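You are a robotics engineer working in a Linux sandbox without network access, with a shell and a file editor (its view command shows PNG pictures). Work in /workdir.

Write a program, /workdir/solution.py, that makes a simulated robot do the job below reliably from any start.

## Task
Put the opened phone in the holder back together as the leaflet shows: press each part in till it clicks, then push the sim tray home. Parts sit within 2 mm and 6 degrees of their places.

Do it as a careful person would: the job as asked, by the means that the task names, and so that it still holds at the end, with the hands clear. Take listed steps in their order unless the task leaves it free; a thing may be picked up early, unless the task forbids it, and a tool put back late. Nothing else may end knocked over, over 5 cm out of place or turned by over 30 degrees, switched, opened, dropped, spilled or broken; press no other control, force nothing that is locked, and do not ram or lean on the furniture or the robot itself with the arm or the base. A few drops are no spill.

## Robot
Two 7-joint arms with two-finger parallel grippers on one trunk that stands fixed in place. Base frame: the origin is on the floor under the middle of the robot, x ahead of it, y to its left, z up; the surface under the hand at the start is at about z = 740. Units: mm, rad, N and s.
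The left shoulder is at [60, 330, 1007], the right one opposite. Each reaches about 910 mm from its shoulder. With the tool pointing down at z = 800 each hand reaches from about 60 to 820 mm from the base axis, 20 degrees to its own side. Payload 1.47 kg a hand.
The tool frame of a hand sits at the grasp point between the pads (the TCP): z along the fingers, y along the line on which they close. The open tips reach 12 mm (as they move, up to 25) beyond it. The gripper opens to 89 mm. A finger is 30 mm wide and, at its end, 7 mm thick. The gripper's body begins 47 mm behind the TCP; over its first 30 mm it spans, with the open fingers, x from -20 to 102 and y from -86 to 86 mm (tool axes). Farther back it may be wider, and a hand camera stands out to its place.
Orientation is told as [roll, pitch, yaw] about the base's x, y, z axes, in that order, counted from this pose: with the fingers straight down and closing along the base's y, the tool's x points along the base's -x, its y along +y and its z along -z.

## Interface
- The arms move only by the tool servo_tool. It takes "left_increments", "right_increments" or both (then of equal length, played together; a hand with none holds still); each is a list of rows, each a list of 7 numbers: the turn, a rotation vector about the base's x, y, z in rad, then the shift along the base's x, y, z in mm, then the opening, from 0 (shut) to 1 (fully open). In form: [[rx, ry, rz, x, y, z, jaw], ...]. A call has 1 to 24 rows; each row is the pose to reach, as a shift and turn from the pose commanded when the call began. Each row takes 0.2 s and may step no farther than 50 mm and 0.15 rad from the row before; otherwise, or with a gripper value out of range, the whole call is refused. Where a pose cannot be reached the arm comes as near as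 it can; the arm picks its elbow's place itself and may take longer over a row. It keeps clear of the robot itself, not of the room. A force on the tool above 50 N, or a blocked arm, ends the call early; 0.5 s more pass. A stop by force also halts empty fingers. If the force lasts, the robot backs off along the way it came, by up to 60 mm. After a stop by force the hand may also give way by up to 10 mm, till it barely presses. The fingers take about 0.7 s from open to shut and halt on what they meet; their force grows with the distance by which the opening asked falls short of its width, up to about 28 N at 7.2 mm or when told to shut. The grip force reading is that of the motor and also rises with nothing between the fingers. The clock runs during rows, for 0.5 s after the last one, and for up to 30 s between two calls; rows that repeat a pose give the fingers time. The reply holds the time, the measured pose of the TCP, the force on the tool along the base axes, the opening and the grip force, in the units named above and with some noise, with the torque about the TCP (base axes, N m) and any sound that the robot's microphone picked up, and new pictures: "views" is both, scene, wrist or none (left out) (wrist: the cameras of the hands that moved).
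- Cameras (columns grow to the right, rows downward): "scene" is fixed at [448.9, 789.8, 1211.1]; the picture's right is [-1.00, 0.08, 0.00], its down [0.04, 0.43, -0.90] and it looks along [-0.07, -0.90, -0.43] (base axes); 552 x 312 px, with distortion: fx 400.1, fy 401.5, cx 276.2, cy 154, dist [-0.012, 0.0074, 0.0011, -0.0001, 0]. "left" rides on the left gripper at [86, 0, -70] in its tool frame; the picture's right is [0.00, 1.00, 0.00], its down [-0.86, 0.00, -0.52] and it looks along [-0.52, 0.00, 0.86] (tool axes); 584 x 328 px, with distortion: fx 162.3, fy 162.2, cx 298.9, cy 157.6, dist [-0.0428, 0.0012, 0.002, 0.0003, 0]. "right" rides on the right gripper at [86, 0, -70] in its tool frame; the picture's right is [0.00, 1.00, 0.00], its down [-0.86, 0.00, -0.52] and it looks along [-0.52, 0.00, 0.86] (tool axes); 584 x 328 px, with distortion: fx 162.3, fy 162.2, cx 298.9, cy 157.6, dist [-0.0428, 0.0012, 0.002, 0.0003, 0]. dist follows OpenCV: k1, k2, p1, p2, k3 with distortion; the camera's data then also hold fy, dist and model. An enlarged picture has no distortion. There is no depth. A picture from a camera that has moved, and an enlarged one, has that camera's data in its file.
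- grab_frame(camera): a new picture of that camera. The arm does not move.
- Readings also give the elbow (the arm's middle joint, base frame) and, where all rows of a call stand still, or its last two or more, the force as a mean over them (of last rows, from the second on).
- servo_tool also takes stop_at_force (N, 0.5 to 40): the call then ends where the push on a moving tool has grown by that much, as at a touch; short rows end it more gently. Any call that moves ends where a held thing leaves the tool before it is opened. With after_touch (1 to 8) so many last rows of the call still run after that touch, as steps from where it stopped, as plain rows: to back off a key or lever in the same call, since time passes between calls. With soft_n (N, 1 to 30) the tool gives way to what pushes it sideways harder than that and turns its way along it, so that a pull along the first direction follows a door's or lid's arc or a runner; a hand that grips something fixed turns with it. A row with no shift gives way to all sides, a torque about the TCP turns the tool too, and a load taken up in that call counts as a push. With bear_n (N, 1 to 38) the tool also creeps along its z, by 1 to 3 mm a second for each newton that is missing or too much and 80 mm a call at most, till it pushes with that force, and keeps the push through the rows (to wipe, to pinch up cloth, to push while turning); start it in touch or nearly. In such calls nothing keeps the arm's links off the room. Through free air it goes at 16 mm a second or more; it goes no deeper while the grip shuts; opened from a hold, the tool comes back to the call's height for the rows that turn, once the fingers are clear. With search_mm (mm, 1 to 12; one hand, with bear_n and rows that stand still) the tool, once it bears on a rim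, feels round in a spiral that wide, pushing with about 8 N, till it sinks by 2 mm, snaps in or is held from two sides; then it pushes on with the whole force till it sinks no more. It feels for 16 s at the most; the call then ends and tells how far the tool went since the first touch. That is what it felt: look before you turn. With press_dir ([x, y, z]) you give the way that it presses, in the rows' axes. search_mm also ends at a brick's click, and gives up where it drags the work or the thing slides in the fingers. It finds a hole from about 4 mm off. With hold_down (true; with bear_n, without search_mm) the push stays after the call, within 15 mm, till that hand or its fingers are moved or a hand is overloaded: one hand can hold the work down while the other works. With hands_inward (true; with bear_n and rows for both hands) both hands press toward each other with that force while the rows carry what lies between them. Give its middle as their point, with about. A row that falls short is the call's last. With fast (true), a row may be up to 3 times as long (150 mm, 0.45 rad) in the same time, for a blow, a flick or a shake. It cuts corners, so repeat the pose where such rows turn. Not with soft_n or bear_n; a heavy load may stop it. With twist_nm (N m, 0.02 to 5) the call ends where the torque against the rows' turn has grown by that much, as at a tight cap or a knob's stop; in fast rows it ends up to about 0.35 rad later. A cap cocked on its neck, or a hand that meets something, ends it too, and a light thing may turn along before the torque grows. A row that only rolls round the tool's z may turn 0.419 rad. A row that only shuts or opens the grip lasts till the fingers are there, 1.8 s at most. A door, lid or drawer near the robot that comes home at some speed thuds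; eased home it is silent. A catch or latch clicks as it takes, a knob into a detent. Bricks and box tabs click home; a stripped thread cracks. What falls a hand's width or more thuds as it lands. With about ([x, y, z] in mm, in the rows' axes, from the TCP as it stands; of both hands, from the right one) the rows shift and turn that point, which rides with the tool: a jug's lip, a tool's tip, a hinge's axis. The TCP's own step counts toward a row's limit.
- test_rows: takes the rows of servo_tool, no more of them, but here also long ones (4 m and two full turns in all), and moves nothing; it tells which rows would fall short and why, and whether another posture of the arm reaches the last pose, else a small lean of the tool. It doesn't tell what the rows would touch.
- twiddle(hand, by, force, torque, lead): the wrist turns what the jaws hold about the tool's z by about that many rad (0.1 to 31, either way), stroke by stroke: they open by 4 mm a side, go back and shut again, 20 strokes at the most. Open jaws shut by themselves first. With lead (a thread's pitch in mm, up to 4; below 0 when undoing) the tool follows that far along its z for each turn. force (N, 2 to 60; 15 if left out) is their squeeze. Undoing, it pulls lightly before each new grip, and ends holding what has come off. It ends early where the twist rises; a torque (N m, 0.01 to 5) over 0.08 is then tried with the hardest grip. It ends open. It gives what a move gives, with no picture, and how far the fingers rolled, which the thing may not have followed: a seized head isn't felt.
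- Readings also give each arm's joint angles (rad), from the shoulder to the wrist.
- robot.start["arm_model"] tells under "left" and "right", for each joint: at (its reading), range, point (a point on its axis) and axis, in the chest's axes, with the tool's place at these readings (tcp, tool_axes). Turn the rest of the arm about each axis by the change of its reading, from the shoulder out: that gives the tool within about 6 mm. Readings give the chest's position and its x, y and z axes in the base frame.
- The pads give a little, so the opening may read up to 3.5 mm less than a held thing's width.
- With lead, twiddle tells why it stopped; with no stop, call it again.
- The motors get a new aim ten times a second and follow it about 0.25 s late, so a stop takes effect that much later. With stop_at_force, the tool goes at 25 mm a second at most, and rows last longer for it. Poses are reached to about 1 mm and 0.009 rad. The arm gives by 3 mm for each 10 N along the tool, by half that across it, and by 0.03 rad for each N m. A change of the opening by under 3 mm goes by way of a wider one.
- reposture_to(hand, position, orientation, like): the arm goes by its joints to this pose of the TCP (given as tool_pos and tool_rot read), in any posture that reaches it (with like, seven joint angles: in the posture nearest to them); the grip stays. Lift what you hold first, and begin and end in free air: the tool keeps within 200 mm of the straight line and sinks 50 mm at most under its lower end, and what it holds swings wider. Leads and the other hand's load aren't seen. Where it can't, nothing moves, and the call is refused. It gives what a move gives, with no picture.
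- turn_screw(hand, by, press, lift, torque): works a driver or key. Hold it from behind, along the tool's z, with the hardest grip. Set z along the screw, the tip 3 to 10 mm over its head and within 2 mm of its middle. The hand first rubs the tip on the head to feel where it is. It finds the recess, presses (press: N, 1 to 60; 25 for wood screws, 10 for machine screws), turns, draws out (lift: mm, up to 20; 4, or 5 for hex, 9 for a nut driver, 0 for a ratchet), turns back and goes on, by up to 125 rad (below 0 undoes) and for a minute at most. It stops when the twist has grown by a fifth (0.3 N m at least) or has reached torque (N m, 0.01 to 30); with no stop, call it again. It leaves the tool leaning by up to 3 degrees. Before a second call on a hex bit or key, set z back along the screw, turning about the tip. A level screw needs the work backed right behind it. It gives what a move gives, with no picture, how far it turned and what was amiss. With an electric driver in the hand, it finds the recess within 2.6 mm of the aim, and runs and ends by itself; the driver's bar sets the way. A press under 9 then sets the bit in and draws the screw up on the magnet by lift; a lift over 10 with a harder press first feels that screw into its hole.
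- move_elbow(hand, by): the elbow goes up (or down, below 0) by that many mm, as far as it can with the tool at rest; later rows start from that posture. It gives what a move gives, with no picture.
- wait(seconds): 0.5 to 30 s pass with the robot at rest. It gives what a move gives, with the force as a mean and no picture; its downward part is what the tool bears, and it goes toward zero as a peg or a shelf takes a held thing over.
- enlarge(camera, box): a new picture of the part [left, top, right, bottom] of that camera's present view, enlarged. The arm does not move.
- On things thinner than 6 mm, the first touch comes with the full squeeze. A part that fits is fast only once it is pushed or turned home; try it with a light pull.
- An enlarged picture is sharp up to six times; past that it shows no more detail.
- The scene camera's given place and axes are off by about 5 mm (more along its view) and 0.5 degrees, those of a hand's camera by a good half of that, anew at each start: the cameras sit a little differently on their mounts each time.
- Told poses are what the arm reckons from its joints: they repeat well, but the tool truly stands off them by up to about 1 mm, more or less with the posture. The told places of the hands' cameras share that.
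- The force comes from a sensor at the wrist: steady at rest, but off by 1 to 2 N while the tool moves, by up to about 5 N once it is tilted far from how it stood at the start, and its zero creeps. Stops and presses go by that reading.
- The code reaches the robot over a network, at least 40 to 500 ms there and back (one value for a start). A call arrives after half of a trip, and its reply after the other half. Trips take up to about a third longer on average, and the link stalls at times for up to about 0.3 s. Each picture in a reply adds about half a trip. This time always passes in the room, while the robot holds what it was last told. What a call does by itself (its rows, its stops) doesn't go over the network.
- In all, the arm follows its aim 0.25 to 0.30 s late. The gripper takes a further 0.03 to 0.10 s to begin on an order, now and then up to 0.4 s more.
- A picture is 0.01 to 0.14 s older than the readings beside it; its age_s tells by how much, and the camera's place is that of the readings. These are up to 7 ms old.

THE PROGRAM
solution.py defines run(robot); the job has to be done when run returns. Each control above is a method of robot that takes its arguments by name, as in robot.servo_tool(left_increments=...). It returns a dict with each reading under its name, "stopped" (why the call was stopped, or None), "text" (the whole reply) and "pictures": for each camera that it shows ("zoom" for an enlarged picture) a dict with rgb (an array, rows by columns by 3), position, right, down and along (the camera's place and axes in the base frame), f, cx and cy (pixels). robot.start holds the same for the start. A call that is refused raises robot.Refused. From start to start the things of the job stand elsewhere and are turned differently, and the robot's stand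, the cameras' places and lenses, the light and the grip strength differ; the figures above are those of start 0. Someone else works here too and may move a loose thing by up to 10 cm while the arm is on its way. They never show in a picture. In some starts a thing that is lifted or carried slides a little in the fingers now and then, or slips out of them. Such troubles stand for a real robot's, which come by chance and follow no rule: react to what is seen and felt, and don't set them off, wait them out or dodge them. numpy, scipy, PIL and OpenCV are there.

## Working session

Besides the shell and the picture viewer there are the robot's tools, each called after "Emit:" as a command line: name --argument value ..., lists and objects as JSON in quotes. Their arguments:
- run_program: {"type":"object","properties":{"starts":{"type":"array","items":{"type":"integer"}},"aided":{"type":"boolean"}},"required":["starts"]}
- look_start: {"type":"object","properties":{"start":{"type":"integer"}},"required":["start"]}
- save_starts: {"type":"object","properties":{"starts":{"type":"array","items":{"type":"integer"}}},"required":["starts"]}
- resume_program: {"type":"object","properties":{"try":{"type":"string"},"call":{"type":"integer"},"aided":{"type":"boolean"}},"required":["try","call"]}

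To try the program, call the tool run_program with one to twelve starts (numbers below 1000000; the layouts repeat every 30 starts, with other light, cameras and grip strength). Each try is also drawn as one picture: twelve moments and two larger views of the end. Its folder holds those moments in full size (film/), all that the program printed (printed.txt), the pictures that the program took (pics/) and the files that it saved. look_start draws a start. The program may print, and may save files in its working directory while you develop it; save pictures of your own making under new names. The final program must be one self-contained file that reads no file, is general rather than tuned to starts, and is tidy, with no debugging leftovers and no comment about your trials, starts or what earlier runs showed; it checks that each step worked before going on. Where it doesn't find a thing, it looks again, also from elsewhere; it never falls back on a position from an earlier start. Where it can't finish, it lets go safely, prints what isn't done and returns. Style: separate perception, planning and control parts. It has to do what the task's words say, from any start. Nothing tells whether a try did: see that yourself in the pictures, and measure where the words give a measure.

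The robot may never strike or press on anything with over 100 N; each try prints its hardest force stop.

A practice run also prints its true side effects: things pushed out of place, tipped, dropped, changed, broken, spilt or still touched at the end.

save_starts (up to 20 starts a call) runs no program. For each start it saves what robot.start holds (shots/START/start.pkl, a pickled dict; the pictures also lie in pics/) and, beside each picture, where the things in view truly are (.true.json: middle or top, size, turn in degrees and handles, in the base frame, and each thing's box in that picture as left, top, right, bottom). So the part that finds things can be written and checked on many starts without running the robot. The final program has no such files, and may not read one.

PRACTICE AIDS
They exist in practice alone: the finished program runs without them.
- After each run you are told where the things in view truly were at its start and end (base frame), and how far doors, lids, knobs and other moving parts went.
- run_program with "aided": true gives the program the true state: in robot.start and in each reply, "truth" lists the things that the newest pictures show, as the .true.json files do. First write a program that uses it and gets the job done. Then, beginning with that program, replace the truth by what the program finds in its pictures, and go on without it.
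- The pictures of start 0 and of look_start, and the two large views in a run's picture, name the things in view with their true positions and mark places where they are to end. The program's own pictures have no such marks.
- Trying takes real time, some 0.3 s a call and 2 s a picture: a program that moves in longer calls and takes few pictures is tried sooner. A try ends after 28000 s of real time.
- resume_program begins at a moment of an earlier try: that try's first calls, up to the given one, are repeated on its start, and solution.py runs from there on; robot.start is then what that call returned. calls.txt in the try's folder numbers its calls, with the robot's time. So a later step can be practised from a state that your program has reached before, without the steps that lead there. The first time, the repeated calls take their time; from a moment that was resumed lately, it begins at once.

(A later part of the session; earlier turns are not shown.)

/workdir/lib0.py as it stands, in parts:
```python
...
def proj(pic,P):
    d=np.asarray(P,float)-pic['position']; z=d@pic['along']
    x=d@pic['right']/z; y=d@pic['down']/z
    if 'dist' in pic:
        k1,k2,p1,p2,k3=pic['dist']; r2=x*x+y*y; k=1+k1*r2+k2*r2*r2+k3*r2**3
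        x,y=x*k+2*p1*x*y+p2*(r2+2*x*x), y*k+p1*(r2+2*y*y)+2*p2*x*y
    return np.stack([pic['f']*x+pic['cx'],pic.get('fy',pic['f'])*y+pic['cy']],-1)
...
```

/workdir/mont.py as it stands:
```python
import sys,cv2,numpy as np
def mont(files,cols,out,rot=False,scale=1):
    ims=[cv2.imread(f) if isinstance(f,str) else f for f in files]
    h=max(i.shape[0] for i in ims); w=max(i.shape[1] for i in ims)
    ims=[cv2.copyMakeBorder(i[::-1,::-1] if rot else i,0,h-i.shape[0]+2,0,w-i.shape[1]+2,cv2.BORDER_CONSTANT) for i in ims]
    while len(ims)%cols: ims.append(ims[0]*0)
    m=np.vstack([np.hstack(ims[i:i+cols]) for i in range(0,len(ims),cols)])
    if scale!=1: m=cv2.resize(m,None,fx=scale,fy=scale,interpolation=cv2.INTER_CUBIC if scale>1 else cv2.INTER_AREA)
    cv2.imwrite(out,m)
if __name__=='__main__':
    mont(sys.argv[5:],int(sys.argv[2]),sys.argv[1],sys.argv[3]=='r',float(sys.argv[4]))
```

View /workdir/pics/a.png

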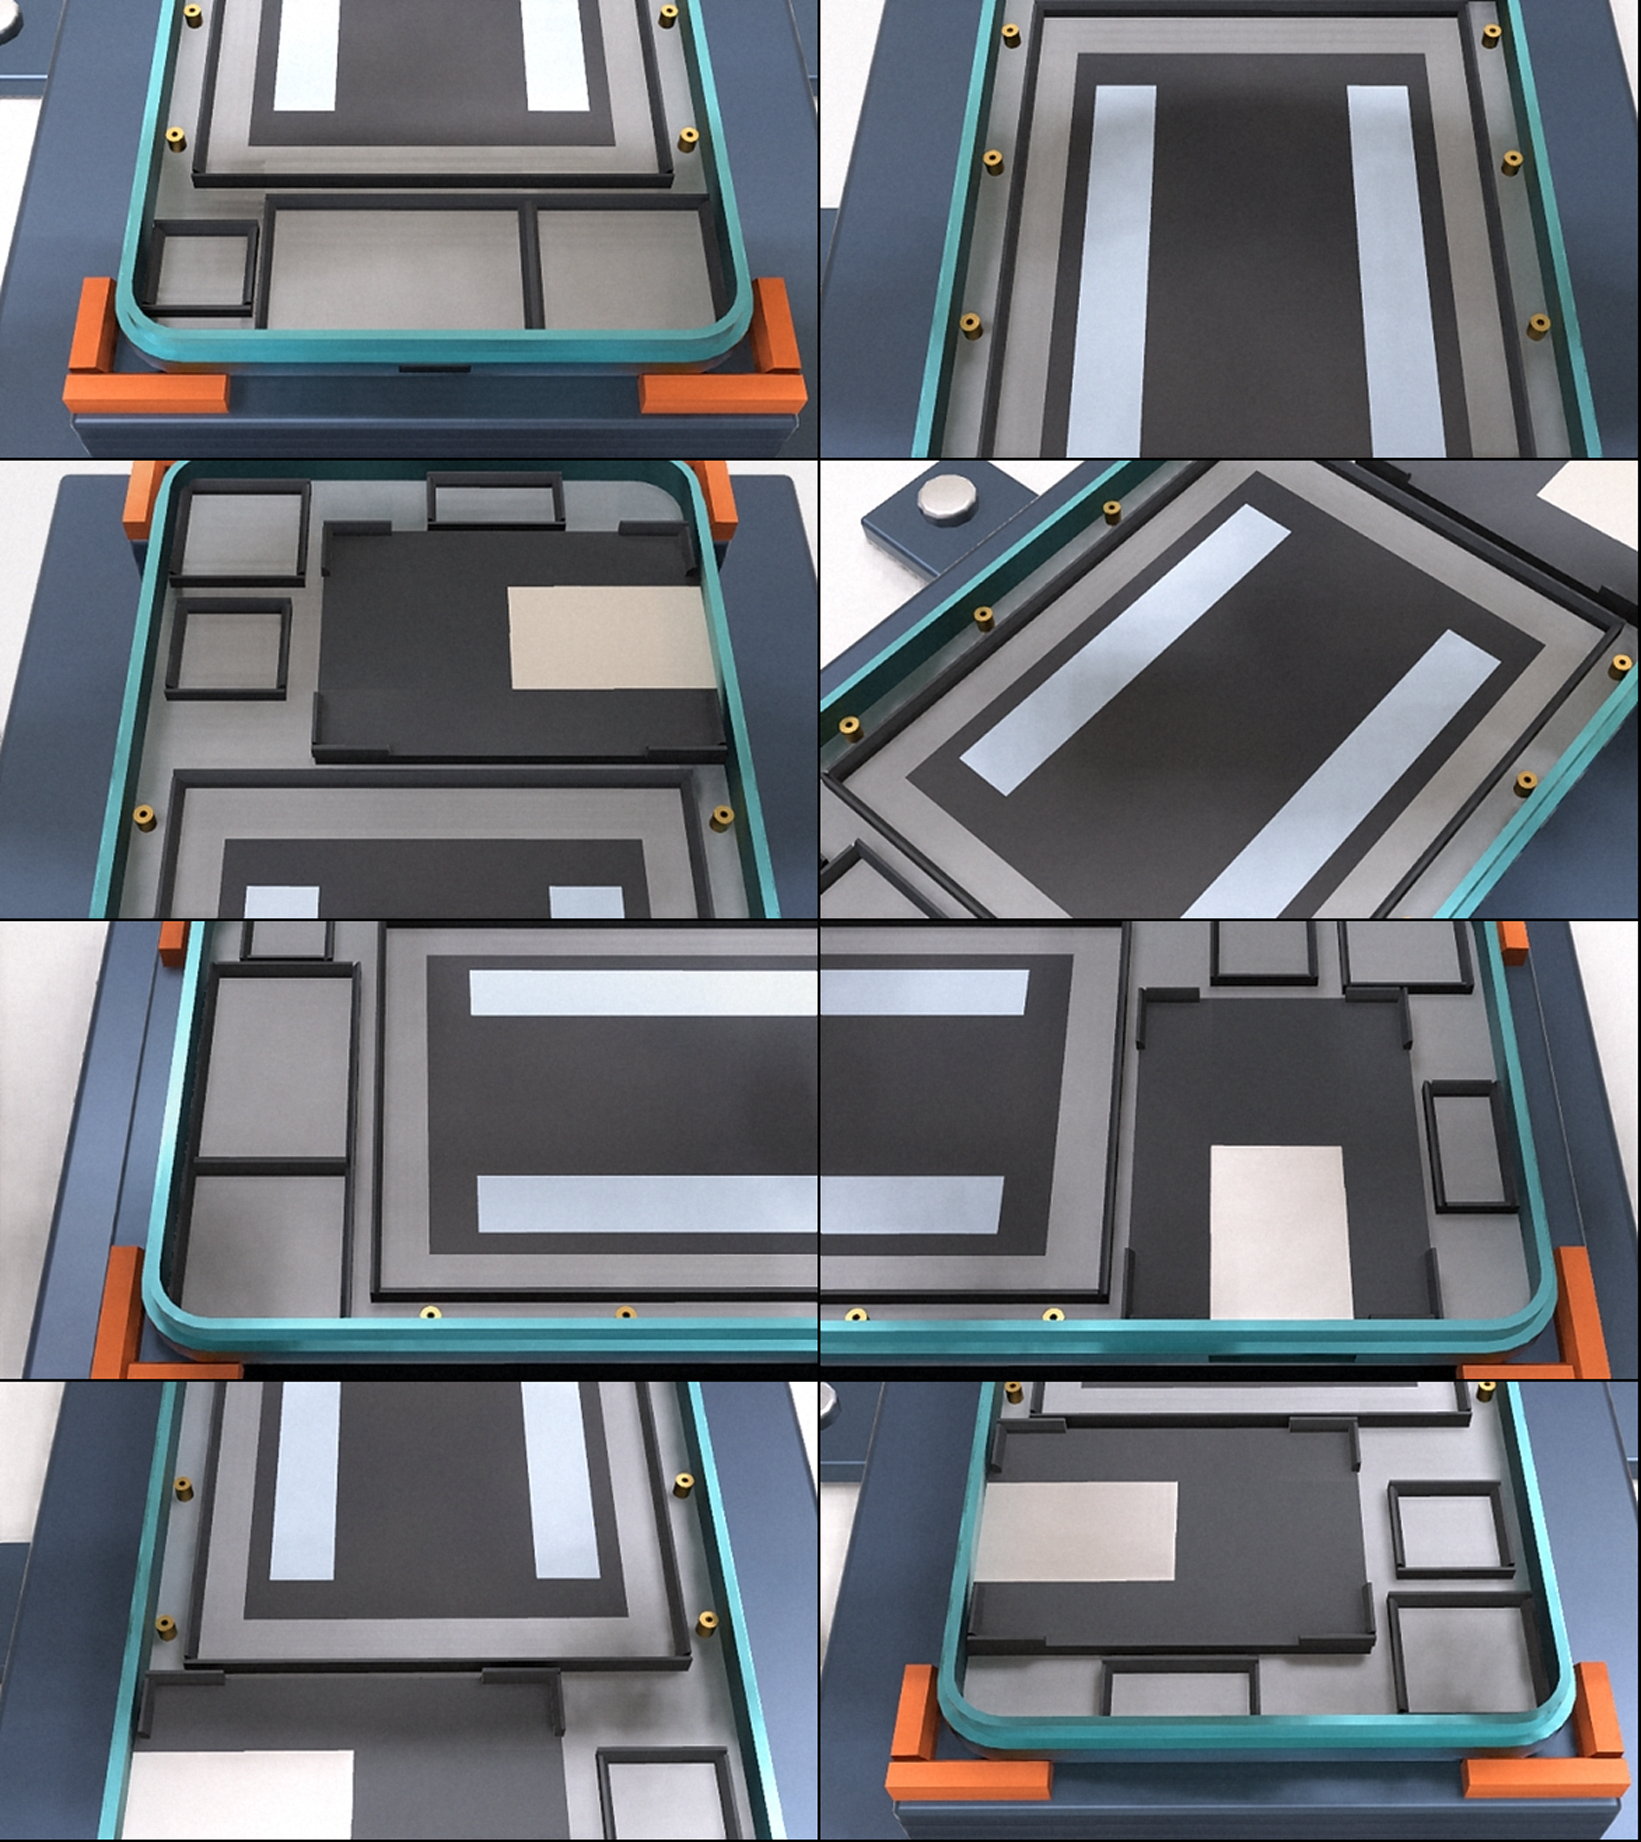

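View /workdir/pics/b.png

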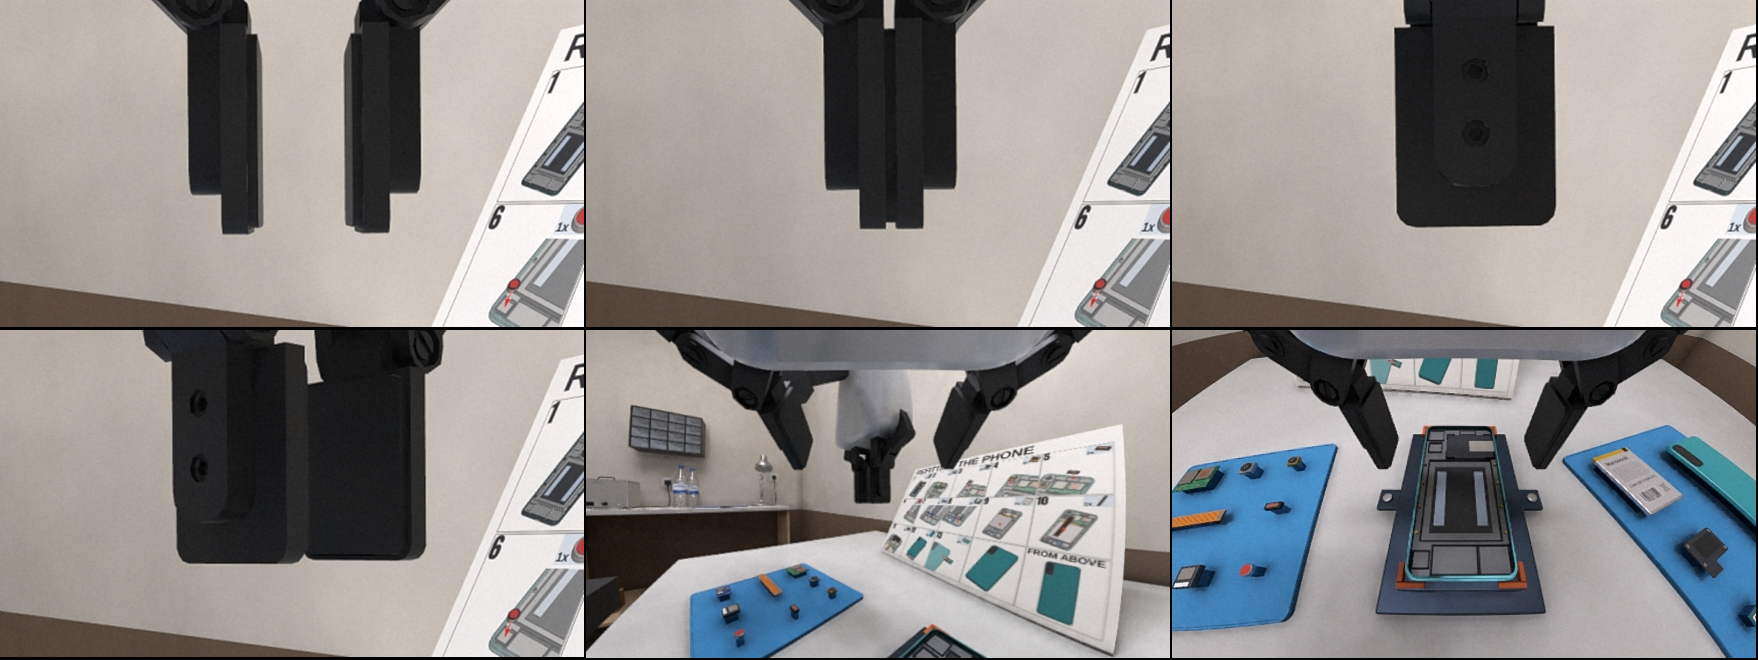

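```bash
cd /workdir
cat > vis.py <<'E'
import numpy as np, cv2, pickle
from scipy.spatial.transform import Rotation as Rot
from scipy.optimize import least_squares
from lib0 import proj
def corrected(pic,c):
    A=np.stack([pic['right'],pic['down'],pic['along']],1)
    U,_,Vt=np.linalg.svd(A); A=U@Vt
    B=A@Rot.from_rotvec(c[:3]).as_matrix()
    q=dict(pic); q['position']=pic['position']+A@c[3:6]; q['right'],q['down'],q['along']=B.T
    return q
def ortho(pic,ctr,yaw,z,urng,vrng,res):
    # picture up = +u, left = +v
    u=np.arange(urng[1],urng[0]-1e-9,-res); v=np.arange(vrng[1],vrng[0]-1e-9,-res)
    U,V=np.meshgrid(u,v,indexing='ij'); c,s=np.cos(yaw),np.sin(yaw)
    P=np.stack([ctr[0]+c*U-s*V,ctr[1]+s*U+c*V,np.full_like(U,z)],-1)
    m=proj(pic,P).astype(np.float32)
    return cv2.remap(pic['rgb'],m[...,0],m[...,1],cv2.INTER_CUBIC)
def grid(im,urng,vrng,res,step=5):
    im=np.ascontiguousarray(im[...,::-1])
    for u in np.arange(np.ceil(urng[0]/step)*step,urng[1],step):
        y=int(round((urng[1]-u)/res)); cv2.line(im,(0,y),(8,y),(0,0,255)); cv2.putText(im,'%g'%u,(10,y+4),0,0.4,(0,0,255))
        for v in np.arange(np.ceil(vrng[0]/step)*step,vrng[1],step):
            x=int(round((vrng[1]-v)/res)); cv2.drawMarker(im,(x,y),(0,0,255),cv2.MARKER_CROSS,4)
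    for v in np.arange(np.ceil(vrng[0]/step)*step,vrng[1],step):
        x=int(round((vrng[1]-v)/res)); cv2.putText(im,'%g'%v,(x-8,12),0,0.4,(0,0,255))
    return im
def place(P,pose):
    c,s=np.cos(pose[3]),np.sin(pose[3]); return P@np.array([[c,s,0],[-s,c,0],[0,0,1]])+pose[:3]
def rectpts(u0,u1,v0,v1,z,n=None,trim=0.12):
    C=np.array([[u0,v0,z],[u1,v0,z],[u1,v1,z],[u0,v1,z]]); P=[];T=[]
    for i in range(4):
        a,b=C[i],C[(i+1)%4]; t=np.linspace(trim,1-trim,n or 12)[:,None]; P.append(a+(b-a)*t); T.append(np.tile((b-a)/np.linalg.norm(b-a),(len(t),1)))
    return np.vstack(P),np.vstack(T)
def find_edges(pic,P,T,rad,sig=0.8):
    p=proj(pic,P); t=proj(pic,P+0.1*T)-p; t/=np.linalg.norm(t,axis=1)[:,None]; n=np.stack([-t[:,1],t[:,0]],1)
    im=cv2.GaussianBlur(pic['rgb'].astype(np.float32),(0,0),sig)
    s=np.arange(-rad-1,rad+1.01,0.25); prof=0
    for k in (-2,-1,0,1,2):
        q=(p[:,None]+k*t[:,None]+s[None,:,None]*n[:,None]).astype(np.float32)
        prof=prof+cv2.remap(im,q[...,0],q[...,1],cv2.INTER_CUBIC)/5
    g=np.linalg.norm(prof[:,4:]-prof[:,:-4],axis=2); s=s[2:-2]
    i=np.clip(g.argmax(1),2,len(s)-3); r=np.arange(len(i)); a,b,c=g[r,i-2],g[r,i],g[r,i+2]
    off=s[i]+0.5*np.clip(0.5*(a-c)/np.minimum(a-2*b+c,-1e-6),-1,1)
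    h,w=im.shape[:2]; ok=(p[:,0]>rad+3)&(p[:,0]<w-rad-3)&(p[:,1]>rad+3)&(p[:,1]<h-rad-3)&(b>8)&(abs(off)<rad)
    return p+off[:,None]*n,n,ok
E
python3 - <<'E'
from vis import *
from mont import mont
S1=pickle.load(open('runs/005_start0/look1.pkl','rb'));S2=pickle.load(open('runs/006_start0/look2.pkl','rb'))
ur,vr=(-85,85),(-45,45)
ims=[grid(ortho(S1[n],(460,-50),0,770,ur,vr,0.2),ur,vr,0.2,10) for n in ('phz0a','phz2b')]+[grid(ortho(S2[n],(460,-50),0,770,ur,vr,0.2),ur,vr,0.2,10) for n in ('oz1','oz6')]
mont(ims,4,'pics/a.png')
E
```

```text
(no output)
```

View /workdir/pics/a.png

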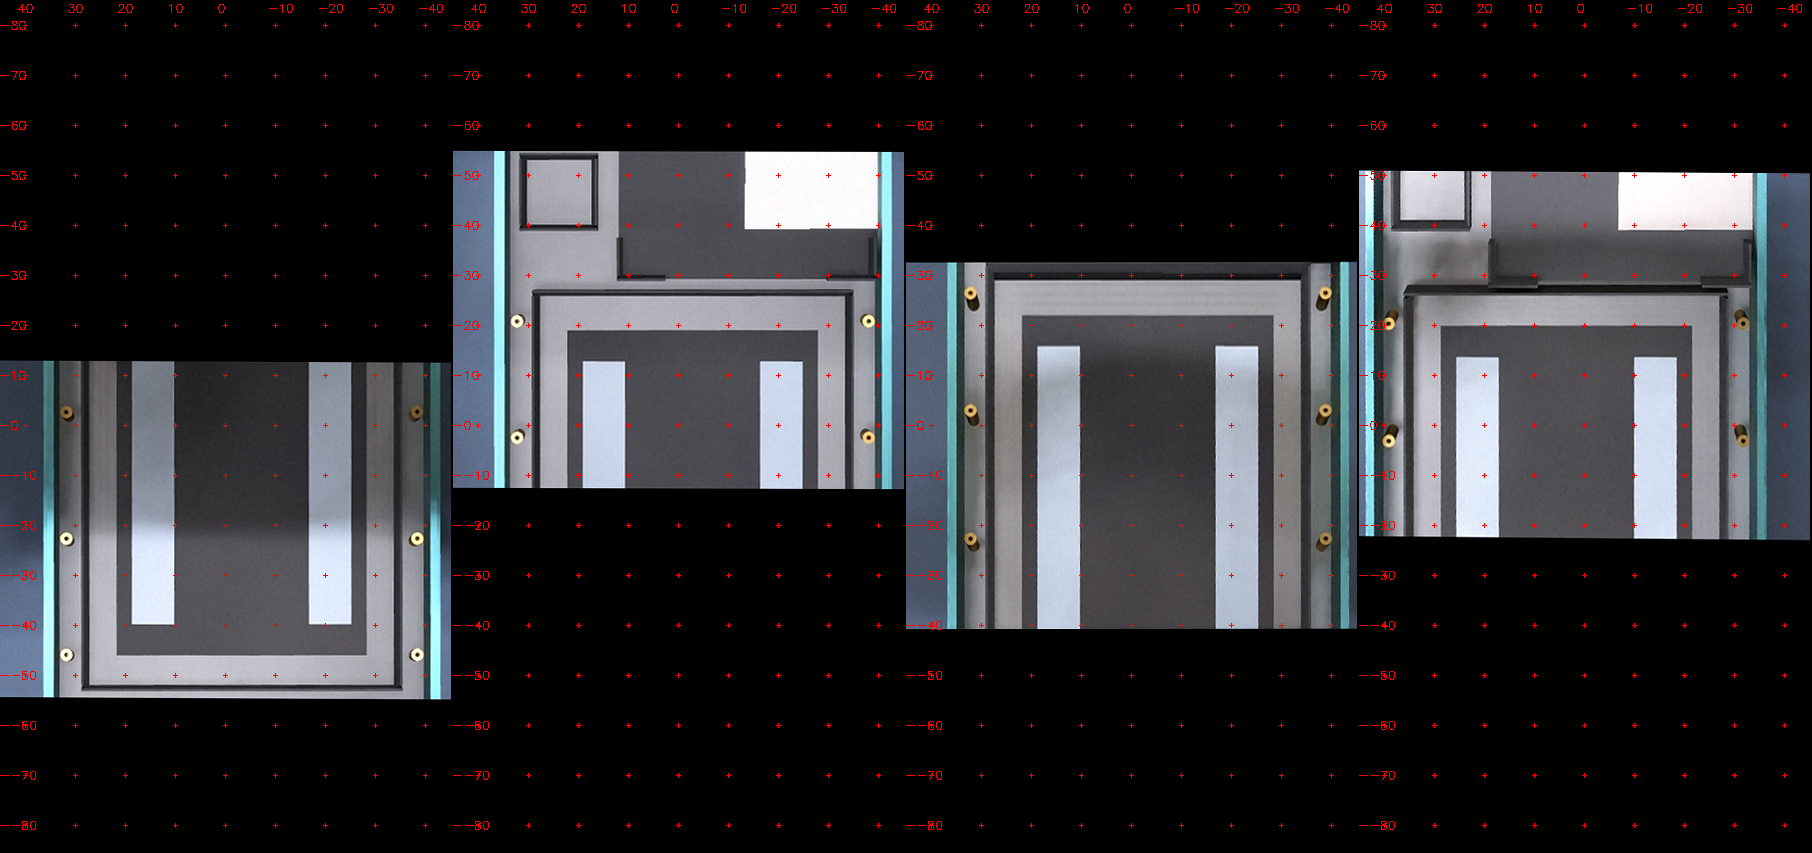

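```bash
cd /workdir; cat > ba1.py <<'E'
from vis import *
np.set_printoptions(precision=3,suppress=True,linewidth=150)
S1=pickle.load(open('runs/005_start0/look1.pkl','rb'));S2=pickle.load(open('runs/006_start0/look2.pkl','rb'))
pics=[S1[n] for n in S1 if n.startswith('phz')]+[S2[n] for n in S2 if n.startswith('oz')]
names=[n for n in S1 if n.startswith('phz')]+[n for n in S2 if n.startswith('oz')]
def model(m):
    uc,a,b,sa,s0,s1,hs=m[:7]
    L=[rectpts(uc-a,uc+a,-b,b,0,20),rectpts(uc-sa,uc+sa,s0,s1,hs),rectpts(uc-sa,uc+sa,-s1,-s0,hs)]
    return np.vstack([l[0] for l in L]),np.vstack([l[1] for l in L])
def unpack(x): return x[:6],x[6:10],np.r_[-12,x[10:16]]
x=np.array([0,0,0,3.2,0,0, 460,-50,770,0, 32.5,24.5,26.5,13.3,21.5,0.0]); x[4]=-1;x[5]=0
for rad in (16,10,5,3,3):
    c,pose,m=unpack(x); P,T=model(m); obs=[]
    for pic in pics:
        q=corrected(pic,c); obs.append(find_edges(q,place(P,pose),place(T,np.r_[0,0,0,pose[3]]),rad))
    def res(x):
        c,pose,m=unpack(x); W=place(model(m)[0],pose)
        return np.concatenate([((proj(corrected(p,c),W)-o[0])*o[1]).sum(1)[o[2]] for p,o in zip(pics,obs)]+[c[:3]/0.05,c[3:]/20])
    r=least_squares(res,x,loss='cauchy',f_scale=max(0.5,rad/5),x_scale='jac'); x=r.x
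    print(rad,x,np.median(abs(r.fun)))
c,pose,m=unpack(x); W=place(model(m)[0],pose)
for n,p,o in zip(names,pics,obs):
    f=lambda d:((proj(corrected(p,c),W+d)-o[0])*o[1]).sum(1)[o[2]]
    if o[2].sum()>10:
        r=least_squares(f,np.zeros(3),loss='cauchy',f_scale=0.3); print(n,o[2].sum(),np.median(abs(f(0))).round(2),r.x,np.median(abs(r.fun)).round(2))
np.save('cal0L.npy',x)
E
python3 ba1.py
```

```text
16 [ -0.006  -0.005  -0.003   3.95   -0.663   7.219 459.216 -49.803 770.063   0.002  33.077  20.987  27.135  12.877  20.975   0.026] 0.2941340424991514
10 [ -0.001  -0.005  -0.003   3.97    0.022   6.532 459.202 -49.809 770.164   0.002  33.06   21.05   27.098  12.918  21.045   0.039] 0.28153507963031
5 [ -0.001  -0.006  -0.004   4.05    0.04    6.535 459.197 -49.802 770.212   0.003  33.053  21.045  27.102  12.916  21.041   0.029] 0.24337803221542068
3 [ -0.002  -0.006  -0.004   4.101  -0.071   6.609 459.192 -49.796 770.242   0.003  33.056  21.034  27.105  12.91   21.03    0.024] 0.20922495622490328
3 [ -0.002  -0.006  -0.004   4.104  -0.075   6.611 459.192 -49.796 770.243   0.003  33.056  21.034  27.105  12.91   21.03    0.025] 0.2103820224520631
phz0 76 0.1 [-0.022 -0.024  0.045] 0.11
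phz0a 128 0.14 [-0.071 -0.013  0.046] 0.09
phz1 122 0.23 [ 0.213  0.023 -0.065] 0.09
phz1a 68 0.28 [0.084 0.021 0.047] 0.14
phz1b 116 0.21 [0.278 0.023 0.111] 0.08
phz2 20 0.44 [ 18.1    -5.018 158.084] 0.03
phz2b 82 0.55 [-0.1    0.032  0.297] 0.06
oz0 74 0.58 [-0.075  0.146 -0.024] 0.14
oz1 132 0.3 [ 0.049 -0.054  0.027] 0.2
oz2 46 0.07 [-0.039  0.023  0.065] 0.06
oz3 150 0.11 [ 0.079  0.093 -0.151] 0.1
oz4 118 0.16 [ 0.043 -0.086  0.101] 0.14
oz5 82 0.4 [-0.092  0.063 -0.567] 0.15
oz6 100 0.18 [-0.088 -0.003 -0.051] 0.12
```

```bash
cd /workdir; sed -i 's/^x=np.array.*/x=np.array([-0.002,-0.006,-0.004,4.1,-0.07,6.6,459.2,-49.8,770.24,0.003,33,24,27,13,21,0.0]);/; s/for rad in (16,10,5,3,3)/for rad in (5,3,3)/' ba1.py; python3 ba1.py; python3 - <<'E'
from vis import *
from mont import mont
S1=pickle.load(open('runs/005_start0/look1.pkl','rb'));S2=pickle.load(open('runs/006_start0/look2.pkl','rb'))
x=np.load('cal0L.npy')
ur,vr=(20,85),(-42,42)
o=lambda p,z,ur:grid(ortho(corrected(p,x[:6]),x[6:8],x[9],x[8]+z,ur,vr,0.1),ur,vr,0.1,5)
mont([o(S1['phz2'],0,ur),o(S1['phz0'],0,(-85,-20)),o(S2['oz2'],0,ur),o(S2['oz7'],0,ur)],2,'pics/a.png')
E
```

```text
5 [ -0.001  -0.006  -0.004   4.05    0.018   6.552 459.201 -49.805 770.186   0.003  33.053  23.995  27.102  12.915  21.039   0.058] 0.25154582632752814
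3 [ -0.002  -0.006  -0.004   4.095  -0.086   6.619 459.197 -49.799 770.219   0.003  33.056  23.982  27.104  12.909  21.028   0.055] 0.21577610456192714
3 [ -0.002  -0.006  -0.004   4.093  -0.088   6.62  459.197 -49.798 770.22    0.003  33.056  23.981  27.104  12.909  21.028   0.055] 0.22090411395989157
phz0 76 0.09 [-0.019 -0.022 -0.015] 0.09
phz0a 128 0.13 [-0.07  -0.004  0.042] 0.1
phz1 122 0.22 [ 0.214  0.023 -0.074] 0.08
phz1a 68 0.29 [0.074 0.018 0.15 ] 0.12
phz1b 116 0.22 [0.28  0.023 0.115] 0.08
phz2 20 0.44 [ -14841.278  -49659.303 -130707.355] 0.05
phz2b 81 0.59 [-0.101  0.038  0.288] 0.07
oz0 74 0.57 [-0.042  0.152 -0.052] 0.16
oz1 132 0.33 [ 0.042 -0.054  0.047] 0.2
oz2 46 0.06 [-0.047  0.009  0.083] 0.06
oz3 150 0.15 [ 0.087  0.09  -0.156] 0.12
oz4 117 0.22 [ 0.037 -0.133  0.143] 0.16
oz5 82 0.41 [-0.075 -0.032 -0.464] 0.17
oz6 100 0.2 [-0.109  0.004 -0.056] 0.12
```

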